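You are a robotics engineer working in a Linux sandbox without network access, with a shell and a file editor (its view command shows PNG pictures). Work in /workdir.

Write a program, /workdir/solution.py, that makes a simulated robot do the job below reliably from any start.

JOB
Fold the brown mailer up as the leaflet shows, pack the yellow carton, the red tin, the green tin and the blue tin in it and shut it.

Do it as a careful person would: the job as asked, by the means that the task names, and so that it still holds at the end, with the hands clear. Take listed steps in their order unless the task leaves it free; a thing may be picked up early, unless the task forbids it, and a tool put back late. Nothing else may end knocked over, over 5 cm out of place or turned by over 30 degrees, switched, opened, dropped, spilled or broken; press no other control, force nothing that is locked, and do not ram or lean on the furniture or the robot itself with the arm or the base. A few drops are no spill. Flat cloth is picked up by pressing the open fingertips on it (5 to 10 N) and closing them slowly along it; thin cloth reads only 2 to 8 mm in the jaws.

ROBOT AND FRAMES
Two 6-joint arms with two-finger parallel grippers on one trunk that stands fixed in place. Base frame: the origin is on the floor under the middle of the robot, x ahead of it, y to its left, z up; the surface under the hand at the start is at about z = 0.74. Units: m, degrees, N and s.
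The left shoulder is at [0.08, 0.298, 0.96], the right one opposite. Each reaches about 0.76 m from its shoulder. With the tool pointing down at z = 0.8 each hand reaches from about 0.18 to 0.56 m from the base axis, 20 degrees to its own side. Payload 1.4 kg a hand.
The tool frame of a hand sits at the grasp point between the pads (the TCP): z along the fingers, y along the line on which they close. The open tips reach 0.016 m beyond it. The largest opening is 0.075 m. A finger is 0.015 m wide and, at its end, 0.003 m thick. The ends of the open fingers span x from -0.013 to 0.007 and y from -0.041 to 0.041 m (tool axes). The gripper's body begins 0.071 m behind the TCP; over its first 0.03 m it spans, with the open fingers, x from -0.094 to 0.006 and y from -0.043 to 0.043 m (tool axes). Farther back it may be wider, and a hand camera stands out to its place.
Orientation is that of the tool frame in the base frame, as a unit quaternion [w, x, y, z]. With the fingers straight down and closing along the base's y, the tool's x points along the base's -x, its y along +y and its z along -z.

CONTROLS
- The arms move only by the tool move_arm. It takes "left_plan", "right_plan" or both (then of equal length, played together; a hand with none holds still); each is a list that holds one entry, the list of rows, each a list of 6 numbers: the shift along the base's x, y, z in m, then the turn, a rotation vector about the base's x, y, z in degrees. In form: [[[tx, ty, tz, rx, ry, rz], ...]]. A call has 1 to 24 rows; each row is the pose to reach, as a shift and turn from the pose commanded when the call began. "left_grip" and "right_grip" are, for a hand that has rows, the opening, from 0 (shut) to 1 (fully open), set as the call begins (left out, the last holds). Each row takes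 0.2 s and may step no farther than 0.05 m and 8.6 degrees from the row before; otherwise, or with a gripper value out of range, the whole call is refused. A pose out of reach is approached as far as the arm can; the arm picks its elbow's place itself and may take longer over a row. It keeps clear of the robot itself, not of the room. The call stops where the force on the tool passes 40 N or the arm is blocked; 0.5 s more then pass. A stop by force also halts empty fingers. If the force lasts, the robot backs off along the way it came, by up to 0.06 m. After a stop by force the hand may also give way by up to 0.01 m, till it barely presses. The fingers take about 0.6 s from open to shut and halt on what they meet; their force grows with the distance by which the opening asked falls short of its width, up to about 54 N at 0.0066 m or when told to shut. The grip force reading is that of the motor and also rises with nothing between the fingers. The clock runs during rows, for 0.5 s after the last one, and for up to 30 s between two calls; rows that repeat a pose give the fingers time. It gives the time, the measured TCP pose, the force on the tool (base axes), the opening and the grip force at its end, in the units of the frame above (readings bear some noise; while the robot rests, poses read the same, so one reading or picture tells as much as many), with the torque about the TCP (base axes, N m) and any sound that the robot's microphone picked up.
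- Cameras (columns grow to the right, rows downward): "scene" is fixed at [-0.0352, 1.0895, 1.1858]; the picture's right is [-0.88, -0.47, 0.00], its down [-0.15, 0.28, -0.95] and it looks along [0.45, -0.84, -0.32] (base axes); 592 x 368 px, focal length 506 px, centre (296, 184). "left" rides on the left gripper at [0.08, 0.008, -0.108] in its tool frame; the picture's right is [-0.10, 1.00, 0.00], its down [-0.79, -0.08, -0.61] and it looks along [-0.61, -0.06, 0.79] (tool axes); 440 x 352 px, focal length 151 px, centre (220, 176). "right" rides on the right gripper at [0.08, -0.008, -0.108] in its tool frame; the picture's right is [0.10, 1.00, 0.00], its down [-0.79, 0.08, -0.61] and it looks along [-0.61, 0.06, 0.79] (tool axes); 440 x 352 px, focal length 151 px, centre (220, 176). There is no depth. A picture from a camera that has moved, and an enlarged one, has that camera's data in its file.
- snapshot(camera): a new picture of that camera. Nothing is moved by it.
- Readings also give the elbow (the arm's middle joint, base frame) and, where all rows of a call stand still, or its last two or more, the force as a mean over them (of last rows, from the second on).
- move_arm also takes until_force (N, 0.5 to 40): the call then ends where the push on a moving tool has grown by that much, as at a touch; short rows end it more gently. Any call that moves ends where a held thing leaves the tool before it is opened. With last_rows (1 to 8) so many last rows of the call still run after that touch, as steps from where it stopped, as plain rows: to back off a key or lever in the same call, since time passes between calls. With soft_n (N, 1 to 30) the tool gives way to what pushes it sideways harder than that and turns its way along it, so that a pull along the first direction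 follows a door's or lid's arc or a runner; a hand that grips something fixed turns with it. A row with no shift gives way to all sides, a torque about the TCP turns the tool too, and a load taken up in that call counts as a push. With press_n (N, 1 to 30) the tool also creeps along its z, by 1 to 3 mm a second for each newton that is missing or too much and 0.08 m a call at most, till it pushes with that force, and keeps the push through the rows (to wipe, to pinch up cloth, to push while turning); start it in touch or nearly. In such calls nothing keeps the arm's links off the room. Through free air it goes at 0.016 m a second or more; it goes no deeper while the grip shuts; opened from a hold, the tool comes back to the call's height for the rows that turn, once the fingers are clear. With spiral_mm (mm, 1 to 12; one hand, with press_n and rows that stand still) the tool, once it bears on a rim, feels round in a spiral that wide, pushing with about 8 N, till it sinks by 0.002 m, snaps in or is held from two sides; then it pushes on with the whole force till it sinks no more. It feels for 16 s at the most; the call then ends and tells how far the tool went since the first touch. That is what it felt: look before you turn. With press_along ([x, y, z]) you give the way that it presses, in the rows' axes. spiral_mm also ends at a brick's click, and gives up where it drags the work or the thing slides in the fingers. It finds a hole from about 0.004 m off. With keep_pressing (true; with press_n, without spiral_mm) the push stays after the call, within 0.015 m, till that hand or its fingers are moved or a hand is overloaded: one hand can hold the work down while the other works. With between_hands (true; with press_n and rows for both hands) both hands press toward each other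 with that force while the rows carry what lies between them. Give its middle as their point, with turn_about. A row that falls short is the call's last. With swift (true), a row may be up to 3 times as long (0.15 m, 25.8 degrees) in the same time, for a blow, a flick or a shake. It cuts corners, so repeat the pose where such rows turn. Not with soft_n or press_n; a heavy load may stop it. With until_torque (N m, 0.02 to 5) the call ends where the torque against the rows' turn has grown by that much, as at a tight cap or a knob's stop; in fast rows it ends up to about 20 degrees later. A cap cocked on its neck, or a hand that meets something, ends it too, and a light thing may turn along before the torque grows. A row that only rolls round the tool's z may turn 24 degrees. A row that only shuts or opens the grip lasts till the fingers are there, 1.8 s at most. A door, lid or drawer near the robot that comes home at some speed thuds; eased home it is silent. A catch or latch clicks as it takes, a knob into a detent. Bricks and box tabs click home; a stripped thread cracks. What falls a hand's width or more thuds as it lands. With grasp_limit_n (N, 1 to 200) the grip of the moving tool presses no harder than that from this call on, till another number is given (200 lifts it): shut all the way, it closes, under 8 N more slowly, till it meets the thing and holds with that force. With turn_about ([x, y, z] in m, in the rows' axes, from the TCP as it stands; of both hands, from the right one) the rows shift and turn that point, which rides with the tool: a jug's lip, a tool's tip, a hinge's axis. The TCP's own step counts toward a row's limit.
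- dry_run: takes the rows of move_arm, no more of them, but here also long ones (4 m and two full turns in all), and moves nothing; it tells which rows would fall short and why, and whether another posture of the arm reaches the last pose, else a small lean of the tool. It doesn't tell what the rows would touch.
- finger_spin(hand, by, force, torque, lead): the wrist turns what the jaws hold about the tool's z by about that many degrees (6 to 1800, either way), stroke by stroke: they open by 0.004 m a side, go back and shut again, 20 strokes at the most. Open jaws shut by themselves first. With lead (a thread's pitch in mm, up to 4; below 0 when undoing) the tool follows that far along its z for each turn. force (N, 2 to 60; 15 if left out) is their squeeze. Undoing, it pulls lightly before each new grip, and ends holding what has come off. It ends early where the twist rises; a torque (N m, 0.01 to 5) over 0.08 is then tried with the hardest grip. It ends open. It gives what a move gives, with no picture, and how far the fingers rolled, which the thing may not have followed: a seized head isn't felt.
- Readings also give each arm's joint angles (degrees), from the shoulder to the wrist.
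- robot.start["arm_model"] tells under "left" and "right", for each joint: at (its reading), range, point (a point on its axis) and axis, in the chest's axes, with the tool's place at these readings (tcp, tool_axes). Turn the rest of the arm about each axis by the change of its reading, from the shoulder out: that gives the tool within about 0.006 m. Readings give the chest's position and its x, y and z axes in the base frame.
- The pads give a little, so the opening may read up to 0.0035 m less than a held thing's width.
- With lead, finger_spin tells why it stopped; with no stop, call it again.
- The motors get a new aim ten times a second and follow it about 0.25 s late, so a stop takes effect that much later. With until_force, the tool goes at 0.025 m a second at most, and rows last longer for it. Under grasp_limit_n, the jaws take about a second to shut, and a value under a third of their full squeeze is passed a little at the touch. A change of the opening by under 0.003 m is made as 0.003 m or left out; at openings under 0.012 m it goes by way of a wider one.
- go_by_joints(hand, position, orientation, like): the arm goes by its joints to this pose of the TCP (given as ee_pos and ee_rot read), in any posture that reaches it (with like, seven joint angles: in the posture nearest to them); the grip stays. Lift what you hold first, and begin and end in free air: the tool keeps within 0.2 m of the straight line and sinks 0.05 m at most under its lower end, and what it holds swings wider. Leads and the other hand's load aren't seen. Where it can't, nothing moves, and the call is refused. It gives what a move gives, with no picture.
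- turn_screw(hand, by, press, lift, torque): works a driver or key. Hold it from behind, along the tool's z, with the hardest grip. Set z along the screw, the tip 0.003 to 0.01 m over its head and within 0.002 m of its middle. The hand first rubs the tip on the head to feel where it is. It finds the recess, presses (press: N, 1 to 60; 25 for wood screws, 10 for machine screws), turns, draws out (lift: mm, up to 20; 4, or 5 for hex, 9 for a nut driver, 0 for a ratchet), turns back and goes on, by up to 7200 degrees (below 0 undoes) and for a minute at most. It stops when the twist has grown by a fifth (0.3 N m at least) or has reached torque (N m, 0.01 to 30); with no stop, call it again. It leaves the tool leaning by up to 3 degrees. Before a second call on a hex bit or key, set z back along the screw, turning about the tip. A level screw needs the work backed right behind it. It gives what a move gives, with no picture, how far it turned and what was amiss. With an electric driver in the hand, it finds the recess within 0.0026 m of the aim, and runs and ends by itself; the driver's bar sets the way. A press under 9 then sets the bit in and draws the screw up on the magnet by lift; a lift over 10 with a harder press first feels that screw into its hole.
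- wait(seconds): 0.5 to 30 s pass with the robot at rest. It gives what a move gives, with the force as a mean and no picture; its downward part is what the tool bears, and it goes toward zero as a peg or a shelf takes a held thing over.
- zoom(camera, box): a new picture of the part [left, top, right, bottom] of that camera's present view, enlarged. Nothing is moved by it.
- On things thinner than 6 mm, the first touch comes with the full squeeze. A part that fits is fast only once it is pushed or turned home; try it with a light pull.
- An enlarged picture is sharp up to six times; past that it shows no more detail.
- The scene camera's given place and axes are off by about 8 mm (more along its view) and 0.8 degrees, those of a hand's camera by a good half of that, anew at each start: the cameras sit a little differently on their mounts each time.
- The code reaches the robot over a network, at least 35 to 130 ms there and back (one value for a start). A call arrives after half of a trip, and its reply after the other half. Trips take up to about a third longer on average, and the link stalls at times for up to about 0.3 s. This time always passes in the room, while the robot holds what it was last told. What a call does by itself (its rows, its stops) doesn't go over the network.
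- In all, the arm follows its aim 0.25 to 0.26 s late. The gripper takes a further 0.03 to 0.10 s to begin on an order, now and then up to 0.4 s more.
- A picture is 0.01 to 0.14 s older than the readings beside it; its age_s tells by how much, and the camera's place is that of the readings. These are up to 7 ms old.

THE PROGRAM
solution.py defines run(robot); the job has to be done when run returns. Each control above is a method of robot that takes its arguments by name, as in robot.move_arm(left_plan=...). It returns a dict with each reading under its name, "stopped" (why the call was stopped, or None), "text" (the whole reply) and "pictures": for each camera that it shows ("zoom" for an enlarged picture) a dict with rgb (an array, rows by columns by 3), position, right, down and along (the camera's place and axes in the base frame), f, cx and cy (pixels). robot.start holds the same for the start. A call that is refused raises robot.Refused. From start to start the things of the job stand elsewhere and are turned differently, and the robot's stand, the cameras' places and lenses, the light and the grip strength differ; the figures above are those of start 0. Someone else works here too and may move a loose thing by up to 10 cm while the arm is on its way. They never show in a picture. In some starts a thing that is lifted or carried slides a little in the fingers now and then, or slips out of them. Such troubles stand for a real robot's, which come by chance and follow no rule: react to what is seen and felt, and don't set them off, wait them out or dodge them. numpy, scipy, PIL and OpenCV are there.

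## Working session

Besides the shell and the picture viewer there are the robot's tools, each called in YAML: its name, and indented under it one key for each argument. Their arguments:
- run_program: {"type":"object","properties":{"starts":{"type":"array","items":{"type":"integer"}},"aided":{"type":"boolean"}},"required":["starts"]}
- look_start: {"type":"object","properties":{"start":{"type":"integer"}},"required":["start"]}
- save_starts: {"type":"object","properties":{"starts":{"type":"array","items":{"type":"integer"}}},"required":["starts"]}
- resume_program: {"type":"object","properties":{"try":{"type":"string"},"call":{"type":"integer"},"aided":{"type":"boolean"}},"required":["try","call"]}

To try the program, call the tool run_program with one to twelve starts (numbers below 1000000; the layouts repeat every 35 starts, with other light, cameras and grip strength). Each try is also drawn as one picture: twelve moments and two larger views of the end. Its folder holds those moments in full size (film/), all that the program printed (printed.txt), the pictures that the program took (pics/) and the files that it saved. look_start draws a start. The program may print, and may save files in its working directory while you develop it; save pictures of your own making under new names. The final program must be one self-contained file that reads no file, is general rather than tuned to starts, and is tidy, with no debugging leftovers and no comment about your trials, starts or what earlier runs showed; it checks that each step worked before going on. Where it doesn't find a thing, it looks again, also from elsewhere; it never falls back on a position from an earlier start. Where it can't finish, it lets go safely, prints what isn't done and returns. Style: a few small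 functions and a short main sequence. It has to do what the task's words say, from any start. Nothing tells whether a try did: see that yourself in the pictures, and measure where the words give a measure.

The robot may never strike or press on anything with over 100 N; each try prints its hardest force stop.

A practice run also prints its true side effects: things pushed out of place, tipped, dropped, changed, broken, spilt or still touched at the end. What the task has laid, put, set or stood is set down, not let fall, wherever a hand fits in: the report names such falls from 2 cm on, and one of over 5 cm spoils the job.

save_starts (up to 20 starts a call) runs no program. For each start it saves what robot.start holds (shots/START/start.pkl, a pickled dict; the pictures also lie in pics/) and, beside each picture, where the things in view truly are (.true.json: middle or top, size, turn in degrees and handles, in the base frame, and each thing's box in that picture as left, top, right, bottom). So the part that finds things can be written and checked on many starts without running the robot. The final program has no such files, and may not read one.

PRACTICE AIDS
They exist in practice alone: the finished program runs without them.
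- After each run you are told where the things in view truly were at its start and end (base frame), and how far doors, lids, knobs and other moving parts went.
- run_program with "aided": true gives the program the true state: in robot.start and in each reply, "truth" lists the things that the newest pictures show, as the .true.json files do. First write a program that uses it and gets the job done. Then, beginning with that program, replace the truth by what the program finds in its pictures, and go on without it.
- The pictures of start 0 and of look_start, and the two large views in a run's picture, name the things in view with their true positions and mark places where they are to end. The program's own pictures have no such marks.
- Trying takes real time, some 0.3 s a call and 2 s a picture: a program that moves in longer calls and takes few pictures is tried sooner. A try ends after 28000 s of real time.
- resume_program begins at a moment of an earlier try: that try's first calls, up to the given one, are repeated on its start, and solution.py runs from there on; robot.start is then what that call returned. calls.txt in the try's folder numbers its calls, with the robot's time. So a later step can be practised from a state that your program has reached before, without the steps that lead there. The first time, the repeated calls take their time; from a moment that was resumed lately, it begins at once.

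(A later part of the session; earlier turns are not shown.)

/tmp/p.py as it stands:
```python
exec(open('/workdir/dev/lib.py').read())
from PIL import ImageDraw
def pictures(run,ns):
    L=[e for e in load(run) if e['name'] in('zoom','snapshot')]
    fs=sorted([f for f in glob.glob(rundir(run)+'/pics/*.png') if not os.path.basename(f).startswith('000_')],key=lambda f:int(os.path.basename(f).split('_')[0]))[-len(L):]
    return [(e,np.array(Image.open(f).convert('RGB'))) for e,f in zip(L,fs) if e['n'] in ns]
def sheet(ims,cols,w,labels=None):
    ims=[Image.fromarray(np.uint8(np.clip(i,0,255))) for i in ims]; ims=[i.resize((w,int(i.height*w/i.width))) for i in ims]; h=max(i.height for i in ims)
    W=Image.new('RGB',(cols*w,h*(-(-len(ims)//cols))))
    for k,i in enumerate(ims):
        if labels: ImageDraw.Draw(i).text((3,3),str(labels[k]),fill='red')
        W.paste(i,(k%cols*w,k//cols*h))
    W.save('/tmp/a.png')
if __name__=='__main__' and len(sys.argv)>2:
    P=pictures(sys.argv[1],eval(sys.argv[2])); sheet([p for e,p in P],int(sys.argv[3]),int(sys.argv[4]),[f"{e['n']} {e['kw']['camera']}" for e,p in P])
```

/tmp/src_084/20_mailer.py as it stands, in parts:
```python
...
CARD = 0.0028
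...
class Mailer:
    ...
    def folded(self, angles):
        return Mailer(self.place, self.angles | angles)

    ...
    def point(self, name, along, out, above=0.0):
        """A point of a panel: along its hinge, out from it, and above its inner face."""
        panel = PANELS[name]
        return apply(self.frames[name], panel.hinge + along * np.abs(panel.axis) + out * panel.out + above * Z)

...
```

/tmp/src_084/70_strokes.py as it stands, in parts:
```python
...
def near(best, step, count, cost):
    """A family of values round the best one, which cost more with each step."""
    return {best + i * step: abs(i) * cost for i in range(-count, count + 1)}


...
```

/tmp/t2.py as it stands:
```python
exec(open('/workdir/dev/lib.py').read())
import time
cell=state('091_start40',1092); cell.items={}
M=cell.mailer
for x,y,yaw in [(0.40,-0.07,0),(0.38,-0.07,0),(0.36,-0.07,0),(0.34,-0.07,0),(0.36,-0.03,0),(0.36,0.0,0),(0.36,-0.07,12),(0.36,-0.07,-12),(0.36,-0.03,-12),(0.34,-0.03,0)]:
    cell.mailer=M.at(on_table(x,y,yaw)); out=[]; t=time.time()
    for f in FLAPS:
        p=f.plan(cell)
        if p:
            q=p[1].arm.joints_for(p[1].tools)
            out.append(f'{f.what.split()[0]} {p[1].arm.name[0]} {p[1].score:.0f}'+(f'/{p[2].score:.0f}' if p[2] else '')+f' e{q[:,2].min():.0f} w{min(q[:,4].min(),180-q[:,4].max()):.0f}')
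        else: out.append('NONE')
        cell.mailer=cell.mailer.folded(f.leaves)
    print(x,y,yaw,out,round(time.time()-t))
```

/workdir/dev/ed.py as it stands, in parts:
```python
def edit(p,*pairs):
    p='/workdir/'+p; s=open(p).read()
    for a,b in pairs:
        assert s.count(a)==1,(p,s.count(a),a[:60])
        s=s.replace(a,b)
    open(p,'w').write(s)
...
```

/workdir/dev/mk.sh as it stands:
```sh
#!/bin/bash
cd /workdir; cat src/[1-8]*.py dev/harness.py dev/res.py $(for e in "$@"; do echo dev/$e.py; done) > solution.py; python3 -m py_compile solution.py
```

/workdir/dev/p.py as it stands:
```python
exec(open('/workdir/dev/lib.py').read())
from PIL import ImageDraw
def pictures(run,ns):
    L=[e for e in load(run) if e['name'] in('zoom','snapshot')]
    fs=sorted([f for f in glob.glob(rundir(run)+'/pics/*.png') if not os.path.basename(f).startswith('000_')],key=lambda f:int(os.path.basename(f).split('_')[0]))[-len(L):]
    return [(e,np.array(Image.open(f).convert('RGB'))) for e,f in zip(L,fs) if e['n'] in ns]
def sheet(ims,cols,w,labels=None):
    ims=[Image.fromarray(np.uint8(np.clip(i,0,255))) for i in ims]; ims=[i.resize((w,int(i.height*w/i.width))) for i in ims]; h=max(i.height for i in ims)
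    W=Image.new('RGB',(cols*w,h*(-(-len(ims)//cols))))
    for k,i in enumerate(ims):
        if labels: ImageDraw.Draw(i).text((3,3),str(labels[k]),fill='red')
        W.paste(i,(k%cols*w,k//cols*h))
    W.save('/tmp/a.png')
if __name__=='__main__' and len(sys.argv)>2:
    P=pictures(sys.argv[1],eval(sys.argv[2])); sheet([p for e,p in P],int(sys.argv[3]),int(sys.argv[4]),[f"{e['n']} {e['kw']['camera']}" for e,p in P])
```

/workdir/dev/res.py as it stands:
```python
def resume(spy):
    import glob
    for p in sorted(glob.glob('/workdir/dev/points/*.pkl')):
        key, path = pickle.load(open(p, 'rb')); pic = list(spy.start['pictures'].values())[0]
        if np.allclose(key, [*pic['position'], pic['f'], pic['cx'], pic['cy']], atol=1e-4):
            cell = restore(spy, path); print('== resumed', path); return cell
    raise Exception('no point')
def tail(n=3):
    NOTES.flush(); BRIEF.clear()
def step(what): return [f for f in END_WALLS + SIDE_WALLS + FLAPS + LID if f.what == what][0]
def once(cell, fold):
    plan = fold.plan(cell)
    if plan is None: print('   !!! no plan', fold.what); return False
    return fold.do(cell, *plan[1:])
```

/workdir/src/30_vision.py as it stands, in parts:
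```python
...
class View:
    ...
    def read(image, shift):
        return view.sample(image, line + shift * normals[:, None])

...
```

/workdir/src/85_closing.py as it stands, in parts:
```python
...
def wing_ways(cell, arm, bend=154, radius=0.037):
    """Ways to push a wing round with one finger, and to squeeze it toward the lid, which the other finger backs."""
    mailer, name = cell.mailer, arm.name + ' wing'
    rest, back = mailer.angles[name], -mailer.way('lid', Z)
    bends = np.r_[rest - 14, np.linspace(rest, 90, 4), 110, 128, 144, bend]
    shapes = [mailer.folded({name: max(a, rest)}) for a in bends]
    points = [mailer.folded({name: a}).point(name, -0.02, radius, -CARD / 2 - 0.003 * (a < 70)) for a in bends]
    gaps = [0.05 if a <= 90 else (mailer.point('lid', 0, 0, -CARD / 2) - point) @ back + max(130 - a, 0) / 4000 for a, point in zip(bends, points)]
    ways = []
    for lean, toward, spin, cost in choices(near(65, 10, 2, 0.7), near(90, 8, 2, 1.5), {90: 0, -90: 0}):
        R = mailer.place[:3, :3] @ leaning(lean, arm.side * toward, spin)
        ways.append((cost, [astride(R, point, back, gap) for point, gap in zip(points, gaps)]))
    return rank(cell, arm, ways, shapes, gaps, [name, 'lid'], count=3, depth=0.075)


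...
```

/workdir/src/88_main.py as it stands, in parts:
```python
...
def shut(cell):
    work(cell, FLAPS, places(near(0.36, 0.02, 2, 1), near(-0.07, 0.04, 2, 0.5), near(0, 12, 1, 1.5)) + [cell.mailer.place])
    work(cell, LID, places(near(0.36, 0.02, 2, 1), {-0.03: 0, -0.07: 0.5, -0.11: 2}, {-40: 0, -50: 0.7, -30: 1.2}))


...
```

```bash
cd /workdir; python3 - <<'E'
exec(open('dev/ed.py').read())
edit('src/85_closing.py',
 ("""    points = [mailer.folded({name: a}).point(name, -0.02, radius, -CARD / 2 - 0.003 * (a < 70)) for a in bends]
""","""    gives = np.interp(bends, [rest, rest + 30, 60, 110], [0, 0.008, 0.008, 0])
    points = [mailer.folded({name: a}).point(name, -0.02, radius, -CARD / 2 - 0.003 * (a < 70)) - give * back for a, give in zip(bends, gives)]
"""))
E
cat > dev/e1.py <<'E'
PEEK, PEEK_FOLLOW = ('shut_lid', 'squeeze_flap'), ()
def experiment(spy):
    cell = resume(spy)
    once(cell, step('fold the left wing'))
E
dev/mk.sh pk e1; sed -n 1,60p src/10_geometry.py | grep -n "def leaning" -A5; grep -n "def leaning" -A6 src/*.py
```

```text
src/10_geometry.py:123:def leaning(lean, toward, spin=0):
src/10_geometry.py-124-    """Fingers down, with the hand leaning toward a compass angle; without spin, one finger lies over the other."""
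src/10_geometry.py-125-    back = cosd(toward) * X + sind(toward) * Y
src/10_geometry.py-126-    return axes(-sind(lean) * back - cosd(lean) * Z, np.cross(Z, back)) @ rot(Z, spin)
src/10_geometry.py-127-
src/10_geometry.py-128-
src/10_geometry.py-129-DOWN = axes(-Z, -X)
```

resume_program:
  try: "096_start19"
  call: 1088
  aided: true

```text
start 19: the program ran to its end; ended at 1986 s after 50 calls; force stops 0; side effects: none; picture: runs/099_start19/film.png
truly, at the start (base frame, m): brown mailer middle [0.439, -0.025, 0.741], turned -106.0 degrees; yellow carton middle [0.516, -0.301, 0.751], turned 102.0 degrees; brown mailer inside top [0.443, -0.026, 0.743], turned -106.0 degrees; red tin middle [0.448, 0.313, 0.75], turned 35.0 degrees; green tin middle [0.438, 0.482, 0.75], turned -42.0 degrees; blue tin middle [0.317, -0.322, 0.75], turned 8.0 degrees; brown mailer right front ear middle [0.313, -0.123, 0.741], turned to -0.0 degrees (shut 90.0, open 0.0); brown mailer right outer wall middle [0.402, -0.156, 0.741], turned to 0.0 degrees (shut 90.0, open 0.0); brown mailer right wall top middle [0.393, -0.19, 0.741], turned to 0.0 degrees (shut 90.0, open 0.0); brown mailer left front ear middle [0.382, 0.125, 0.741], turned to -0.0 degrees (shut 90.0, open 0.0); brown mailer right inner wall middle [0.383, -0.224, 0.741], turned to 0.0 degrees (shut 90.0, open 0.0); brown mailer front wall middle [0.347, 0.001, 0.741], turned to 0.0 degrees (shut 90.0, open 0.0); brown mailer left outer wall middle [0.476, 0.106, 0.741], turned to 0.0 degrees (shut 90.0, open 0.0); brown mailer right back ear middle [0.496, -0.175, 0.741], turned to 0.0 degrees (shut 90.0, open 0.0); brown mailer left wall top middle [0.486, 0.141, 0.741], turned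 to 0.0 degrees (shut 90.0, open 0.0); brown mailer left inner wall middle [0.495, 0.175, 0.741], turned to 0.0 degrees (shut 90.0, open 0.0)
truly, at the end (base frame, m): brown mailer middle [0.365, -0.074, 0.741], turned -90.0 degrees; yellow carton middle [0.357, -0.132, 0.754], turned -1.0 degrees; brown mailer inside top [0.369, -0.074, 0.743], turned -90.0 degrees; red tin middle [0.387, -0.047, 0.753], turned 34.0 degrees; green tin middle [0.338, -0.02, 0.753], turned -39.0 degrees; blue tin middle [0.338, -0.078, 0.753], turned 36.0 degrees; brown mailer left lid wing middle [0.406, 0.017, 0.87], turned to 94.1 degrees (shut 90.0, open 0.0); brown mailer left wall top middle [0.365, 0.026, 0.806], turned to 92.9 degrees (shut 90.0, open 0.0); brown mailer right lid wing middle [0.431, -0.19, 0.87], turned to -1.7 degrees (shut 90.0, open 0.0); brown mailer right wall top middle [0.366, -0.174, 0.806], turned to 92.9 degrees (shut 90.0, open 0.0); brown mailer left outer wall middle [0.365, 0.03, 0.774], turned to 89.6 degrees (shut 90.0, open 0.0); brown mailer tuck flap middle [0.401, -0.074, 0.935], turned to 81.5 degrees (shut 90.0, open 0.0); brown mailer left inner wall middle [0.365, 0.023, 0.774], turned to 86.4 degrees (shut 90.0, open 0.0); brown mailer right front ear middle [0.33, -0.174, 0.773], turned to 89.6 degrees (shut 90.0, open 0.0); brown mailer right outer wall middle [0.366, -0.177, 0.774], turned to 89.6 degrees (shut 90.0, open 0.0); brown mailer right inner wall middle [0.366, -0.17, 0.774], turned to 86.4 degrees (shut 90.0, open 0.0)
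truly, parts that move: brown mailer right front ear turns from 90 (shut) to 0 (open) degrees: -0 at the start, -0 to 89.6 on the way, 89.6 at the end; brown mailer right outer wall turns from 90 (shut) to 0 (open) degrees: 0 at the start, 0 to 89.6 on the way, 89.6 at the end; brown mailer right wall top turns from 90 (shut) to 0 (open) degrees: 0 at the start, 0 to 93.3 on the way, 92.9 at the end; brown mailer left front ear turns from 90 (shut) to 0 (open) degrees: -0 at the start, -0 to 89.6 on the way, 89.6 at the end; brown mailer right inner wall turns from 90 (shut) to 0 (open) degrees: 0 at the start, 0 to 86.4 on the way, 86.4 at the end; brown mailer front wall turns from 90 (shut) to 0 (open) degrees: 0 at the start, 0 to 91.2 on the way, 89.9 at the end; brown mailer left outer wall turns from 90 (shut) to 0 (open) degrees: 0 at the start, 0 to 89.6 on the way, 89.6 at the end; brown mailer right back ear turns from 90 (shut) to 0 (open) degrees: 0 at the start, 0 to 89.6 on the way, 89.6 at the end
end 1138 real 63 cpu 4
```

```bash
cd /workdir; cut -c1-130 runs/099_start19/notes.txt;  grep -E "^11(0[4-9]|1[0-9]|2[0-9]) " runs/099_start19/trace.txt | cut -c1-120; python3 dev/p.py 099_start19 "range(1104,1126)" 3 460
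```

```text
== resumed /workdir/runs/096_start19/state_1088.pkl
== 1088 fold the left wing left 9/3  (real 1, waited 0)
   [1093] approach<take [364.7 -70.6   0.9] err [ 2.7  2.4 -0.1] n557 s0.002 RI=90(86)
   [1103] take<do [367.6 -71.5   0.6] err [ 2.6  1.5 -0.4] n473 s0.002 LI=90(86) RI=90(86)
   [1109] peek squeeze_flap: [365. -73.   1. 741.   0.] front=90 RI=86 RT=93 RO=90 RBE=90 LT=93 LO=90 back=90 RW=-2
   [1111] peek squeeze_flap: [365. -73.   1. 743.   1.] LW=11 front=91 RI=86 RT=93 RO=90 LT=93 RBE=90 LO=90 back=91 lid=11 RW=-2
   [1113] peek squeeze_flap: [364. -73.   1. 743.   2.] LW=39 front=91 RI=86 LT=93 RT=93 RO=90 LO=90 RBE=90 lid=16 back=91 RW=-2
   [1115] peek squeeze_flap: [365. -73.   1. 741.   0.] LW=94 front=90 LT=93 RI=86 RT=93 RO=90 LO=90 lid=4 RBE=90 back=91 tuck=82
   [1117] peek squeeze_flap: [365. -73.   0. 741.   0.] LW=120 front=90 LT=93 RI=86 RT=93 RO=90 lid=2 LO=90 RBE=90 back=90 tuck=82
   [1119] peek squeeze_flap: [365. -74.   0. 741.   0.] LW=134 front=90 LT=93 RI=86 RT=93 RO=90 LO=90 back=90 RBE=90 tuck=82
   [1121] peek squeeze_flap: [365. -74.   0. 741.   0.] LW=148 front=90 LT=93 RI=86 RT=93 RO=90 LO=90 back=90 tuck=82 RBE=90
   [1123] peek squeeze_flap: [365. -74.   0. 741.   0.] LW=158 front=90 RI=86 RT=93 LT=93 RO=90 back=90 LO=90 tuck=82 RBE=90
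   [1125] peek squeeze_flap: [365. -74.   0. 741.   0.] LW=158 front=90 RI=86 RT=93 LT=93 RO=90 back=90 LO=90 tuck=82 RBE=90
   [1138] inspect<do [368.  -71.4   0.4] err [3.  2.6 0.4] n974 s0.003 LW=92(94) LI=90(86) RW=-3(-2) RI=90(86)
== end 1138 real 63 waited 60 cpu 4
1105 l n28 tip[105.2 148.6 119.7] miss[0.4 1.  0.2] F[-3.6 -0.5  0.2] gap 49.5 lead[0. 0. 0. 0. 0. 0.] travel<approach<s
1106 l n4 tip[102.7 127.4 108.4] miss[-0.5  0.8 -1.9] F[3.3 0.2 0. ] gap 49.5 lead[0. 0. 0. 0. 0. 0.] approach<squeeze_f
1107 l n2 tip[103.3 126.8 109.6] miss[ 0.1  0.2 -0.7] F[-4.9  0.8  1.1] gap 49.5 lead[ 0.   0.3 -0.6  0.7 -0.3 -0.4] set
1108 l n4 tip[ 91.7 122.8 105.7] miss[-0.7  1.  -1.2] F[ 5.7  1.4 -3.1] gap 49.5 lead[ 0.   0.3 -0.6  0.7 -0.3 -0.4] sho
1110 l n7 tip[ 68.5 119.8 106. ] miss[ 3.   0.9 -0.9] F[ 7.6  2.8 -2.2] gap 49.5 lead[ 0.1  0.2 -0.6  0.5 -0.4 -0. ] sho
1112 l n5 tip[ 52.2 107.2 107.5] miss[2.  0.2 0.5] F[ 8.   4.  -1.8] gap 49.5 lead[ 0.3  0.1 -0.5  1.5 -0.6 -0.4] shove<
1114 l n6 tip[ 42.4  87.  106.6] miss[-5.2  0.8 -0.4] F[ 5.8  2.8 -2.9] gap 49.8 lead[ 0.4 -0.1  0.   1.2 -0.5 -0.4] sho
1116 l n4 tip[ 48.1  73.2 107.6] miss[-0.6 -1.4  0.7] F[-2.2  3.   0.6] gap 41.6 lead[ 0.3  0.  -0.5 -0.1 -0.4  0.4] sho
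1118 l n3 tip[ 49.1  65.7 107.8] miss[-0.2  0.2  0.8] F[-4.7  2.8  1.8] gap 31.7 lead[ 0.1  0.2 -0.6  0.2 -0.4  0.1] sho
1120 l n3 tip[ 52.5  59.3 107.7] miss[-0.2  0.2  0.6] F[-5.3  1.8  2.5] gap 25.1 lead[ 0.2  0.1 -0.3 -0.3 -0.2  0.8] sho
1122 l n2 tip[ 55.2  55.8 107.6] miss[-0.4 -0.5  0.5] F[-7.   1.8  3.7] gap 19.1 lead[ 0.2  0.1 -0.4 -0.3  0.1  0.2] sho
1124 l n2 tip[ 55.4  55.7 107.7] miss[-0.2 -0.6  0.6] F[-4.4  2.1  2.9] gap 19.1 lead[ 0.1  0.2 -0.6  0.1  0.2  0.1] sho
1127 l n1 tip[ 53.7  59.  106.3] miss[ 1.  -0.1 -0.7] F[-2.4 -0.2 -2.4] gap 24.4 lead[ 0.   0.2 -0.6  0.3  0.4  0.2] squ
1128 l n1 tip[ 50.3  64.9 105.9] miss[ 1.  -0.6 -1. ] F[ 2.1 -0.8 -2.1] gap 32.3 lead[ 0.   0.2 -0.6  0.3  0.4  0.2] squ
1129 l n2 tip[ 50.4  74.3 105. ] miss[ 1.6 -0.2 -1.9] F[0.1 0.  0.2] gap 41.6 lead[ 0.   0.2 -0.6  0.3  0.4  0.2] squeez
```

View /tmp/a.png

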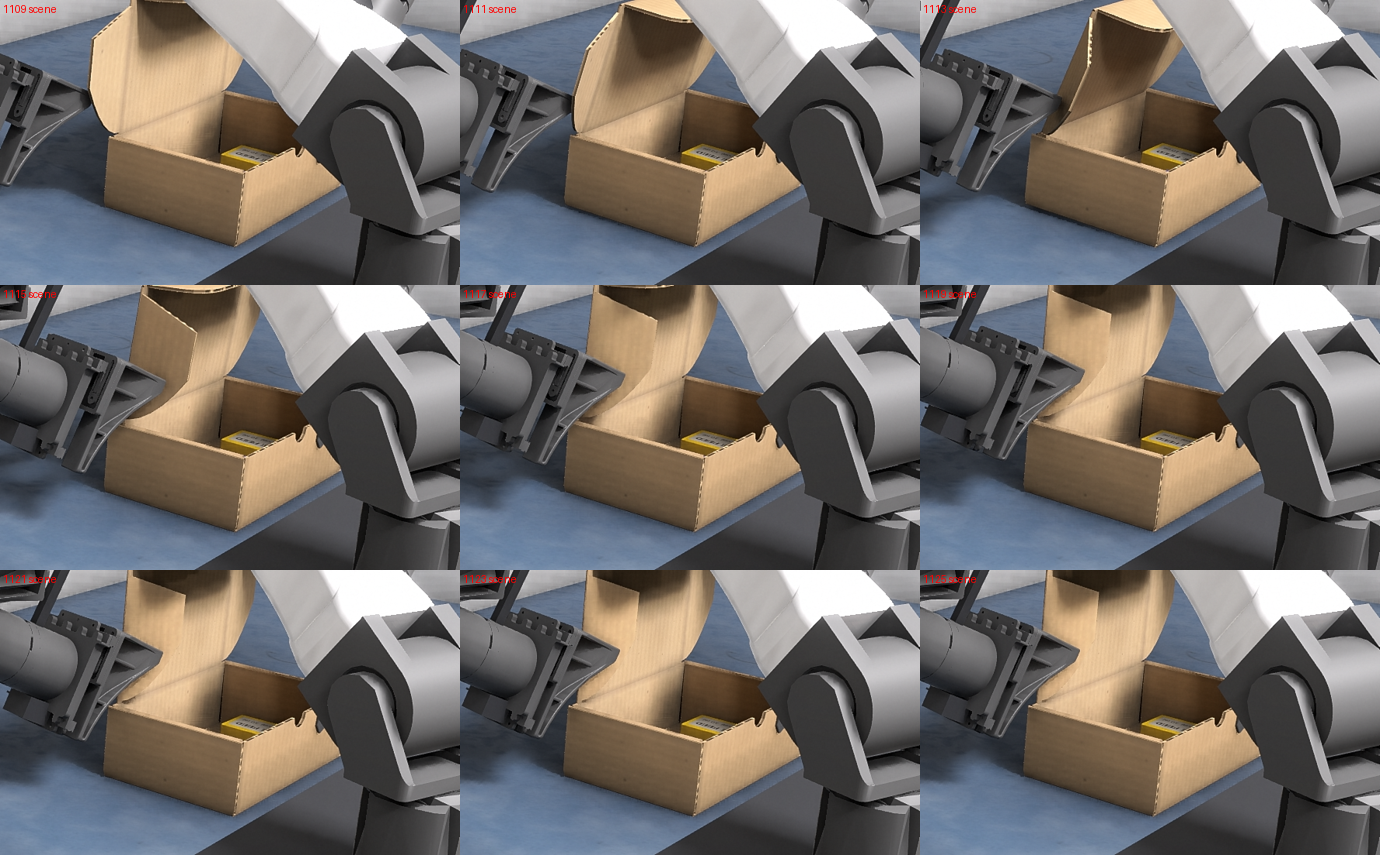

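```bash
cd /workdir; python3 - <<'E'
exec(open('dev/ed.py').read())
edit('src/85_closing.py',
 ("[rest, rest + 30, 60, 110], [0, 0.008, 0.008, 0]","[rest, rest + 30, 60, 100], [0, 0.01, 0.012, 0]"),
 ("near(90, 8, 2, 1.5), {90: 0, -90: 0}","{90: 0, 82: 1.5, 98: 1.5, 74: 5}, {90: 0, -90: 0}"),
 ('''squeeze it toward the lid, which the other finger backs."""''','''squeeze it toward the lid, which the other finger backs.

    At first the lid gives way under the push, and the finger has to go that much farther.
    """'''))
E
cat > dev/e1.py <<'E'
PEEK, PEEK_FOLLOW = ('squeeze_flap',), ()
def experiment(spy):
    cell = resume(spy)
    shut(cell)
E
dev/mk.sh pk e1; python3 /tmp/t2.py
```

```text
0.4 -0.07 0 ['fold l 12/3 e52 w47', 'crimp l 7 e45 w18', 'fold l 7/3 e73 w44', 'fold r 11/5 e66 w25'] 2
0.38 -0.07 0 ['fold l 12/3 e62 w47', 'crimp l 10 e59 w18', 'fold l 7/3 e83 w34', 'fold r 12/5 e75 w25'] 2
0.36 -0.07 0 ['fold l 12/3 e70 w48', 'crimp l 12 e54 w23', 'fold l 7/3 e90 w34', 'fold r 12/5 e83 w25'] 2
0.34 -0.07 0 ['fold l 12/3 e77 w48', 'crimp l 12 e65 w23', 'fold l 6/3 e84 w34', 'fold r 12/5 e90 w25'] 2
0.36 -0.03 0 ['fold l 12/3 e73 w46', 'crimp l 10 e66 w18', 'fold l 10/3 e86 w24', 'fold r 11/5 e90 w25'] 3
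0.36 0.0 0 ['fold r 11/3 e72 w46', 'crimp l 8 e63 w18', 'fold l 10/3 e82 w24', 'fold r 10/5 e78 w25'] 3
0.36 -0.07 12 ['fold l 12/3 e89 w53', 'crimp l 12 e88 w26', 'fold l 5/3 e134 w26', 'fold r 10/5 e73 w35'] 2
0.36 -0.07 -12 ['fold l 12/2 e60 w29', 'crimp r 8 e82 w19', 'fold l 10/3 e73 w44', 'fold r 10/5 e96 w25'] 2
0.36 -0.03 -12 ['fold r 10/3 e74 w57', 'crimp r 12 e80 w24', 'fold l 11/4 e73 w44', 'fold r 7/5 e90 w25'] 3
0.34 -0.03 0 ['fold l 11/3 e62 w61', 'crimp l 12 e65 w23', 'fold l 10/3 e94 w24', 'fold r 10/5 e82 w25'] 3
```

resume_program:
  try: "096_start19"
  call: 1088
  aided: true

```text
start 19: the program ran to its end; ended at 2166 s after 149 calls; force stops 0; side effects: none; picture: runs/100_start19/film.png
truly, at the start (base frame, m): brown mailer middle [0.439, -0.025, 0.741], turned -106.0 degrees; yellow carton middle [0.516, -0.301, 0.751], turned 102.0 degrees; brown mailer inside top [0.443, -0.026, 0.743], turned -106.0 degrees; red tin middle [0.448, 0.313, 0.75], turned 35.0 degrees; green tin middle [0.438, 0.482, 0.75], turned -42.0 degrees; blue tin middle [0.317, -0.322, 0.75], turned 8.0 degrees; brown mailer right front ear middle [0.313, -0.123, 0.741], turned to -0.0 degrees (shut 90.0, open 0.0); brown mailer right outer wall middle [0.402, -0.156, 0.741], turned to 0.0 degrees (shut 90.0, open 0.0); brown mailer right wall top middle [0.393, -0.19, 0.741], turned to 0.0 degrees (shut 90.0, open 0.0); brown mailer left front ear middle [0.382, 0.125, 0.741], turned to -0.0 degrees (shut 90.0, open 0.0); brown mailer right inner wall middle [0.383, -0.224, 0.741], turned to 0.0 degrees (shut 90.0, open 0.0); brown mailer front wall middle [0.347, 0.001, 0.741], turned to 0.0 degrees (shut 90.0, open 0.0); brown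 mailer left outer wall middle [0.476, 0.106, 0.741], turned to 0.0 degrees (shut 90.0, open 0.0); brown mailer right back ear middle [0.496, -0.175, 0.741], turned to 0.0 degrees (shut 90.0, open 0.0); brown mailer left wall top middle [0.486, 0.141, 0.741], turned to 0.0 degrees (shut 90.0, open 0.0); brown mailer left inner wall middle [0.495, 0.175, 0.741], turned to 0.0 degrees (shut 90.0, open 0.0)
truly, at the end (base frame, m): brown mailer middle [0.352, -0.032, 0.741], turned -131.0 degrees; brown mailer left wall top middle [0.419, 0.043, 0.806], turned to 92.5 degrees (shut 90.0, open 0.0); brown mailer right wall top middle [0.286, -0.107, 0.806], turned to 92.6 degrees (shut 90.0, open 0.0); brown mailer left front ear middle [0.392, 0.067, 0.773], turned to 89.6 degrees (shut 90.0, open 0.0); brown mailer left lid wing middle [0.413, 0.037, 0.78], turned to 90.2 degrees (shut 90.0, open 0.0); brown mailer right lid wing middle [0.292, -0.1, 0.78], turned to 92.8 degrees (shut 90.0, open 0.0); brown mailer left outer wall middle [0.421, 0.046, 0.774], turned to 89.6 degrees (shut 90.0, open 0.0); brown mailer left inner wall middle [0.416, 0.04, 0.774], turned to 86.8 degrees (shut 90.0, open 0.0); brown mailer right outer wall middle [0.284, -0.109, 0.774], turned to 89.6 degrees (shut 90.0, open 0.0); brown mailer right inner wall middle [0.289, -0.104, 0.774], turned to 86.8 degrees (shut 90.0, open 0.0); brown mailer lid middle [0.353, -0.032, 0.804], turned to 90.9 degrees (shut 90.0, open 0.0); brown mailer front wall middle [0.304, 0.011, 0.774], turned to 89.2 degrees (shut 90.0, open 0.0); brown mailer tuck flap middle [0.306, 0.009, 0.773], turned to 88.7 degrees (shut 90.0, open 0.0); brown mailer back wall middle [0.4, -0.074, 0.774], turned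 to 91.2 degrees (shut 90.0, open 0.0)
truly, parts that move: brown mailer right front ear turns from 90 (shut) to 0 (open) degrees: -0 at the start, -0 to 89.6 on the way, 89.6 at the end; brown mailer right outer wall turns from 90 (shut) to 0 (open) degrees: 0 at the start, 0 to 89.6 on the way, 89.6 at the end; brown mailer right wall top turns from 90 (shut) to 0 (open) degrees: 0 at the start, 0 to 93.3 on the way, 92.6 at the end; brown mailer left front ear turns from 90 (shut) to 0 (open) degrees: -0 at the start, -0 to 89.6 on the way, 89.6 at the end; brown mailer right inner wall turns from 90 (shut) to 0 (open) degrees: 0 at the start, 0 to 86.8 on the way, 86.8 at the end; brown mailer front wall turns from 90 (shut) to 0 (open) degrees: 0 at the start, 0 to 91.2 on the way, 89.2 at the end; brown mailer left outer wall turns from 90 (shut) to 0 (open) degrees: 0 at the start, 0 to 89.6 on the way, 89.6 at the end; brown mailer right back ear turns from 90 (shut) to 0 (open) degrees: 0 at the start, 0 to 89.6 on the way, 89.6 at the end
end 1237 real 201 cpu 15
```

```bash
cd /workdir; cut -c1-120 runs/100_start19/notes.txt | sed -E 's/ (RI|RT|RO|LT|LO|LI|RBE|LBE|RFE|LFE|front|back)=[0-9]+(\([0-9]+\))?//g'; cat src/50_cell.py
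```

```text
== resumed /workdir/runs/096_start19/state_1088.pkl
== 1088 bring [360. -70.   0.]  (real 2, waited 0)
== 1088 fold the left wing left 7/3  (real 2, waited 0)
   [1093] approach<take [364.9 -71.2   0.9] err [ 2.9  1.8 -0.1] n558 s0.003
   [1101] take<do [366.8 -72.1   0.7] err [ 2.8  0.9 -0.3] n482 s0.002
   [1107] peek squeeze_flap: [364. -73.   1. 741.   0.] RW=-2
   [1109] peek squeeze_flap: [363. -73.   1. 742.   1.] LW=11 lid=
   [1111] peek squeeze_flap: [363. -73.   1. 743.   2.] LW=52 lid=9
   [1113] peek squeeze_flap: [363. -73.   1. 743.   1.] LW=92 lid=6
   [1115] peek squeeze_flap: [364. -74.   0. 742.   0.] LW=118 lid=3 back=
   [1117] peek squeeze_flap: [364. -74.   0. 741.   0.] LW=131 lid=2 back=
   [1119] peek squeeze_flap: [365. -75.   0. 741.   0.] LW=147 tuc
   [1121] peek squeeze_flap: [365. -75.   0. 741.   0.] LW=153 tuc
   [1123] peek squeeze_flap: [365. -75.   0. 741.   0.] LW=153 tuc
   [1137] inspect<do [367.8 -73.5   0. ] err [2.8 1.5 0. ] n1007 s0.003 LW=90(90) RW=-3(-2)
== 1137 fold the right wing right 12/5  (real 70, waited 64)
   [1143] approach<take [367.7 -73.8   0. ] err [2.7 1.2 0. ] n599 s0.002 
   [1154] take<do [369.  -73.   -0.4] err [2.  3.  0.6] n484 s0.007
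   [1160] peek squeeze_flap: [367. -76.  -1. 742.   0.]
   [1162] peek squeeze_flap: [367. -76.  -1. 743.   1.] RW=23 LW=90
   [1164] peek squeeze_flap: [367. -76.  -1. 743.   2.] RW=50 LW=90
   [1166] peek squeeze_flap: [367. -76.  -1. 742.   0.] RW=91 lid=5
   [1168] peek squeeze_flap: [367. -76.  -1. 741.   0.] RW=112
   [1170] peek squeeze_flap: [367. -76.  -1. 741.   0.] RW=131
   [1172] peek squeeze_flap: [369. -74.   0. 742.   0.] RW=143
   [1174] peek squeeze_flap: [369. -74.   0. 741.   0.] RW=156 lid=2
   [1176] peek squeeze_flap: [369. -74.   0. 741.   0.] RW=156 lid=2
   [1189] inspect<do [370.2 -71.8   0.4] err [2.2 2.2 0.4] n906 s0.005 LW=90(90) RW=93(93)
== 1189 bring [360. -30. -40.]  (real 135, waited 126)
   [1194] approach<take [370.8 -72.    0.3] err [2.8 2.  0.3] n575 s0.003 
   [1203] take<pull [372.2 -70.2  -0.2] err [1.2 3.8 0.8] n437 s0.006 
   [1211] inspect<bring [359.7 -33.  -40.4] err [1.7 2.  0.6] n898 s0.003 RW=89(93)
== 1211 shut the lid right 10  (real 159, waited 146)
   [1216] approach<shut_lid [359.7 -31.9 -40.5] err [1.7 3.1 0.5] n582 s0.003 
   [1237] inspect<do [354.9 -30.8 -41.1] err [ 2.9  1.2 -0.1] n807 s0.004 lid=90(91) tuck=90(89) LW=90(90) RW=91(93)
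== end 1237 real 201 waited 186 cpu 15


# ---------------------------------------------------------------- both arms in the room

class Cell:
    """The robot and what it knows of the table."""

    def __init__(self, robot):
        self.robot = robot
        self.arms = {name: Arm(name, robot.start) for name in SIDE}
        self.tints, self.scene = {}, None
        self.mailer, self.leaflet, self.table, self.items = None, None, (0, 1), {}
        self.loose, self.locked, self.clicks, self.variety = set(), set(), 0, 0
        self.random = np.random.default_rng(0)

    def other(self, arm):
        return self.arms[OTHER[arm.name]]

    def borne(self, points, margin=0.01):
        return (points[..., 0] > self.table[0] + margin) & (points[..., 0] < self.table[1] - margin)

    def room_at(self, points):
        """Distance from the points to the robot's plate and post, the wall and the leaflet."""
        x, y, z = np.moveaxis(apply(inv(self.leaflet), points), -1, 0)
        face = (z * LEAFLET_LEAN - x * LEAFLET_HEIGHT) / np.hypot(LEAFLET_LEAN, LEAFLET_HEIGHT)
        return np.min([box_distance(points, (-0.08, -0.44, 0.8), (0.16, 0.44, 0.86)) - 0.02,
                       box_distance(points, (-0.08, -0.03, 0.8), (-0.01, 0.03, 2)) - 0.02, self.table[1] - points[..., 0],
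                       np.max([face, -y, y - LEAFLET_WIDTH, z - LEAFLET_HEIGHT], 0) - 0.005], 0)

    def fixed_gaps(self, balls):
        """Least gap of each posture to the room and the goods."""
        centres, radii = balls
        gaps = self.room_at(centres)
        for item in self.items.values():
            gaps = np.minimum(gaps, item.distance(centres))
        return (gaps - radii).min(-1)

    def gaps(self, arm, q, gap=None):
        """Least gap of each posture to anything, the table, the mailer and the other arm included."""
        centres, radii = balls = arm.balls(q, gap)
        other = self.other(arm)
        gaps = np.minimum(centres[..., 2] - TABLE, self.mailer.clearance(centres)) - radii
        return np.min([gaps.min(-1), self.fixed_gaps(balls), 2 * own_room(q),
                       ball_gaps(coarse(balls), coarse(other.balls(other.q))) - 0.01], 0)

    def play(self, postures, grip=None, **options):
        """Send each arm's postures as rows. Tells whether all of them ran."""
        arms = list(postures)
        rows = np.stack([arm.commands(postures[arm]) for arm in arms], 1)
        steps = in_steps([[arm.command for arm in arms], *rows], 0.048, 8.3)
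        if grip is not None:
            options |= {arm.name + '_grip': min(grip / FULL_GAP, 1) for arm in arms}
        for part in np.split(steps, range(24, len(steps), 24)):
            plans = {arm.name + '_plan': [[offset(arm.command, row).tolist() for row in part[:, i]]] for i, arm in enumerate(arms)}
            reply = self.robot.move_arm(**plans, **options)
            self.clicks += str(reply.get('heard')).count('click')
            for arm in self.arms.values():
                arm.read(reply)
            short = [arm for arm in self.arms.values() if reply['stopped'] or f'{arm.name} hand out of reach' in reply['text']]
            for arm, last in zip(arms, part[-1]):
                arm.command, arm.goal = last, postures[arm][-1]
            for arm in short:
                arm.command = arm.reading
                if arm in arms or not arm.push.any():
                    arm.slacken()
            for arm in short:
                if arm.push.any():
                    self.play({arm: np.array([arm.goal] * 2)})
            if any(word in (reply['stopped'] or '') for word in ('limit', 'blocked')):
                raise Failed('a hand bumped into something')
            if short:
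                return False
        return True

    def follow_both(self, ways, pace=0.008, rest=0, **options):
        """Move tools through true poses on straight lines, by pace a row."""
        rows = in_steps([[arm.aim for arm in ways], *zip(*ways.values())], pace, min(pace * 800, 7))
        rows = np.concatenate([rows] + [rows[-1:]] * rest)
        return self.play({arm: arm.joints_for(rows[:, i]) for i, arm in enumerate(ways)}, **options)

    def follow(self, arm, tools, **options):
        return self.follow_both({arm: tools}, **options)

    def make_up(self, arm, ways=1, most=1.0):
        """Lead the soft joints by what they stay behind their aim, in these ways. Returns how far that is (m)."""
        miss = offset(arm.tool, arm.aim) * ways
        arm.lead = arm.lead + arm.joints_for(shifted(arm.tool, miss)) - arm.q
        arm.lead = arm.lead / max(np.abs(arm.lead / MOST_LEAD).max() / most, 1)
        return np.linalg.norm(miss[:3])

    def settle(self, arm, within=0.001):
        for _ in range(3):
            if distance(arm.aim, arm.tool)[0] < within:
                break
            self.make_up(arm, most=0.6)
            self.follow(arm, [arm.aim], rest=1)

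    def shove(self, arm, tools, most=1.0, lag=0.03, **options):
        """Follow poses against a springy load, which may hold the tool back by the lag at most."""
        for tool in tools:
            if not self.follow(arm, [tool], **options):
                self.follow(arm, [tool], **options)
            if self.make_up(arm, most=most) > lag:
                raise Failed('the card does not give way')

    def route(self, arm, goal, gap=None, room=0.02):
        """Postures that lead to the goal posture clear of everything, or None."""
        start = arm.q
        near = np.minimum(self.gaps(arm, np.array([start, goal]), gap) - 0.002, room)

        def line(a, b):
            return np.linspace(a, b, int(np.abs(b - a).max() / 1.5) + 2)

        def free(a, b):
            q = line(a, b)
            need = np.min([near[i] + 0.001 * np.abs(q - end).max(1) for i, end in enumerate((start, goal))], 0)
            return all((self.gaps(arm, q[i::3], gap) >= np.minimum(need[i::3], room)).all() for i in range(min(3, len(q))))

        above = [arm.joints_for(moved(arm.tool_at(q), rise * Z)) for rise in (0.035, 0.07) for q in (start, goal)]
        corners = search_route(start, goal, free, above, self.random)
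        return corners and np.vstack([line(a, b)[1:] for a, b in zip(corners, corners[1:])])

    def travel(self, arm, tool, grip=None):
        """Bring the tool to a true pose through free air."""
        goal = arm.joints_for(tool)
        for _ in range(3):
            joints = self.route(arm, goal, None if grip is None else max(grip, arm.gap))
            if joints is None:
                break
            arm.slacken()
            arrived = self.play({arm: np.vstack([joints[2::3], goal, goal])}, grip)
            if not within(arm.command, arm.reading, 0.008, 2.2):
                arm.command = arm.reading
            elif arrived:
                return
        raise Failed(f'the {arm.name} hand finds no free way')

    def park(self, arm):
        """Bring a hand out of the other one's way."""
        if not within(arm.tool, arm.parked, 0.02, 5):
            self.travel(arm, arm.parked)

    def look_at(self, arm, points, eye):
        """Bring a hand's camera about to this place, with as many of these points in view as may be."""
        turns = self.random.uniform([-130, -45, -45], [130, 30, 45], (8000, 3))
        R, eyes = Rotation.from_euler('zyx', turns, degrees=True).as_matrix() @ DOWN, self.random.normal(eye, 0.035, (8000, 3))
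        tools = pose(eyes - R @ arm.eye[:3, 3], R)
        joints, (right, down, ahead, _) = arm.joints_for(tools), np.moveaxis(inv(tools @ arm.eye) @ np.insert(points, 3, 1, 1).T, 1, 0)
        seen = (np.abs(right) < 1.3 * ahead) & (down > -1.05 * ahead) & (down < -0.12 * ahead)
        cost = 30 * np.linalg.norm(eyes - eye, axis=1) + 0.01 * np.linalg.norm(joints - arm.q, axis=1) - 10 * seen.mean(1)
        best = np.argsort(cost)[joint_room(joints)[np.argsort(cost)] > 8][:400]
        best = best[self.gaps(arm, joints[best]) > 0.03][:40]
        if len(best):
            hidden = [(self.mailer.hits(eyes[i], points) < 0.95).any(1).mean() for i in best]
            self.travel(arm, tools[best[np.argmin(cost[best] + 10 * np.array(hidden))]])

    def scene_view(self):
        """An enlarged picture of the mailer from the scene camera."""
        box = self.scene.box_round(self.mailer.point('back', 0, 0, 0) + 0.05 * Z, 0.7)
        return View(self.robot.zoom(camera='scene', box=box)['pictures']['zoom'], self.tints['scene'], self.scene.camera, (0.3, 0.03))

    def look(self, spans=()):
        """Learn the mailer's place and loose creases anew, some of them within these spans. Tells whether it is all as it seems."""
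        views = [self.view(arm) for arm in self.arms.values()] + [self.scene_view()]
        seen = fit_mailer(views, match_silhouette(views, self.mailer, dict(spans)), {name: 5 if name in spans else 3 for name in self.loose})
        if table_share(views, seen) > 0.06:
            return False
        self.mailer = seen
        for name, (arm, view) in itertools.product(self.items, zip(self.arms.values(), views)):
            item, miss = find_item(view, name)
            if miss < 0.007 and distance(item.place, self.items[name].place)[0] > 0.025:
                self.spot(arm, view, name)
        return True

    def spot(self, arm, view, name):
        """Learn an item's place from a hand's view, enlarged round it. Tells whether it is there."""
        item, miss = find_item(view, name)
        if miss < 0.025:
            item, miss = find_item(self.view(arm, view.box_round(item.place[:3, 3] + 0.01 * Z, 0.18)), name)
        if miss < 0.0035:
            self.items[name] = item
        return miss < 0.0035

    def inspect(self, spans=()):
        """Look the mailer over from both sides; where it is not as expected, from other places too."""
        self.loose |= set(spans)
        for height in (0.3, 0.36, 0.26):
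            for arm in sorted(self.arms.values(), key=lambda arm: -arm.tip[2]):
                self.look_at(arm, self.mailer.rim()[::25], self.mailer.place[:3, 3] + [0.04 * arm.side - 0.05, 0.28 * arm.side, height])
            if self.look(spans):
                return
            spans = {name: (-30, 120) for name in HINGES if name in self.loose}
        raise Failed('the mailer is not as it should be')

    def view(self, arm, box=None, doubt=(2, 0.3)):
        if box is None:
            picture = self.robot.snapshot(camera=arm.name)['pictures'][arm.name]
        else:
            picture = self.robot.zoom(camera=arm.name, box=[int(b) for b in box])['pictures']['zoom']
        return View(picture, self.tints[arm.name], arm.camera, doubt)


def search_route(start, goal, free, hints, random):
    """Corners of a free way between two postures: two trees grow, to the hints and then at random, till they meet."""
    if free(start, goal):
        return [start, goal]
    trees = [[[start]], [[goal]]]
    for turn in range(600):
        grown, facing = trees[turn % 2], trees[1 - turn % 2]
        aim = start + random.random() * (goal - start) + random.normal(0, 1, 6) * [25, 25, 25, 25, 20, 30]
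        aim = np.clip(aim - [0, 15, 0, 0, 0, 0], JOINT_RANGE[:, 0] + [5, 5, 8, 5, 20, 5], JOINT_RANGE[:, 1] - 5)
        branch = min(grown, key=lambda way: np.linalg.norm(way[-1] - aim))
        step = branch[-1] + (aim - branch[-1]) * min(1, random.choice([8, 25, 50]) / np.linalg.norm(aim - branch[-1]))
        if turn < len(hints) and joint_room(hints[turn]) > 3:
            branch, step = grown[-1], hints[turn]
        if not free(branch[-1], step):
            continue
        grown.append(branch + [step])
        meeting = min(facing, key=lambda way: np.linalg.norm(way[-1] - step))
        if free(step, meeting[-1]):
            return shortened((grown[-1] + meeting[::-1])[::1 - 2 * (turn % 2)], free)
    return None


def shortened(corners, free):
    """The same way without needless corners, and with wide swings drawn in."""
    kept = [0]
    while kept[-1] < len(corners) - 1:
        kept.append(next(j for j in range(len(corners) - 1, kept[-1], -1) if j == kept[-1] + 1 or free(corners[kept[-1]], corners[j])))
    corners = [corners[i] for i in kept]
    for i in list(range(1, len(corners) - 1)) * 4:
        way = unit(corners[i + 1] - corners[i - 1])
        swing = corners[i] - corners[i - 1] - way * np.clip(way @ (corners[i] - corners[i - 1]), 0, way @ (corners[i + 1] - corners[i - 1]))
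        tight = corners[i] - 0.6 * swing
        if np.linalg.norm(swing) > 20 and free(corners[i - 1], tight) and free(tight, corners[i + 1]):
            drawn = corners[i] - 0.35 * swing
            if free(corners[i - 1], drawn) and free(drawn, corners[i + 1]):
                corners[i] = drawn
    return corners
```

```bash
cd /workdir; ls runs | sed 's/.*_start//' | sort -n | uniq -c | awk '{printf "%s(%s) ", $2, $1}'; echo; ls runs | grep -E "^0(84|85|91|96)" | tr '\n' ' '; dev/mk.sh full; time V=1 python3 dev/smoke.py 105 2>&1 | tail -12 | cut -c1-200
```

```text
0(5) 1(4) 2(6) 3(10) 4(3) 5(6) 6(3) 7(8) 8(11) 9(2) 10(2) 11(3) 12(3) 13(5) 14(71) 15(3) 16(8) 17(2) 18(1) 19(6) 35(1) 36(2) 37(1) 38(1) 39(2) 40(1) 41(2) 42(1) 71(1) 105(1) 145(1) 155(1) 
084_start12 084_start2 084_start3 084_start5 084_start7 084_start8 085_start0 085_start1 085_start10 085_start11 085_start13 085_start14 085_start15 085_start16 085_start17 085_start4 085_start6 085_start9 091_start13 091_start14 091_start16 091_start18 091_start19 091_start35 091_start36 091_start37 091_start38 091_start39 091_start40 091_start41 096_start105 096_start13 096_start145 096_start155 096_start16 096_start19 096_start36 096_start39 096_start41 096_start42 096_start7 096_start71 105 797 calls 147 s: bring[ 390. -100.  -42.], put 12, put 12, purw r4, puf r11, fufw l6/9, ll r12/7, fubw r12/5, srw r10/5, bring[390. -70.   1.], puli l5, puri r5, tilbe l7/5, tilfe l9/4, tirbe r5/7
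real	2m27.876s
user	2m20.333s
sys	0m5.831s
```

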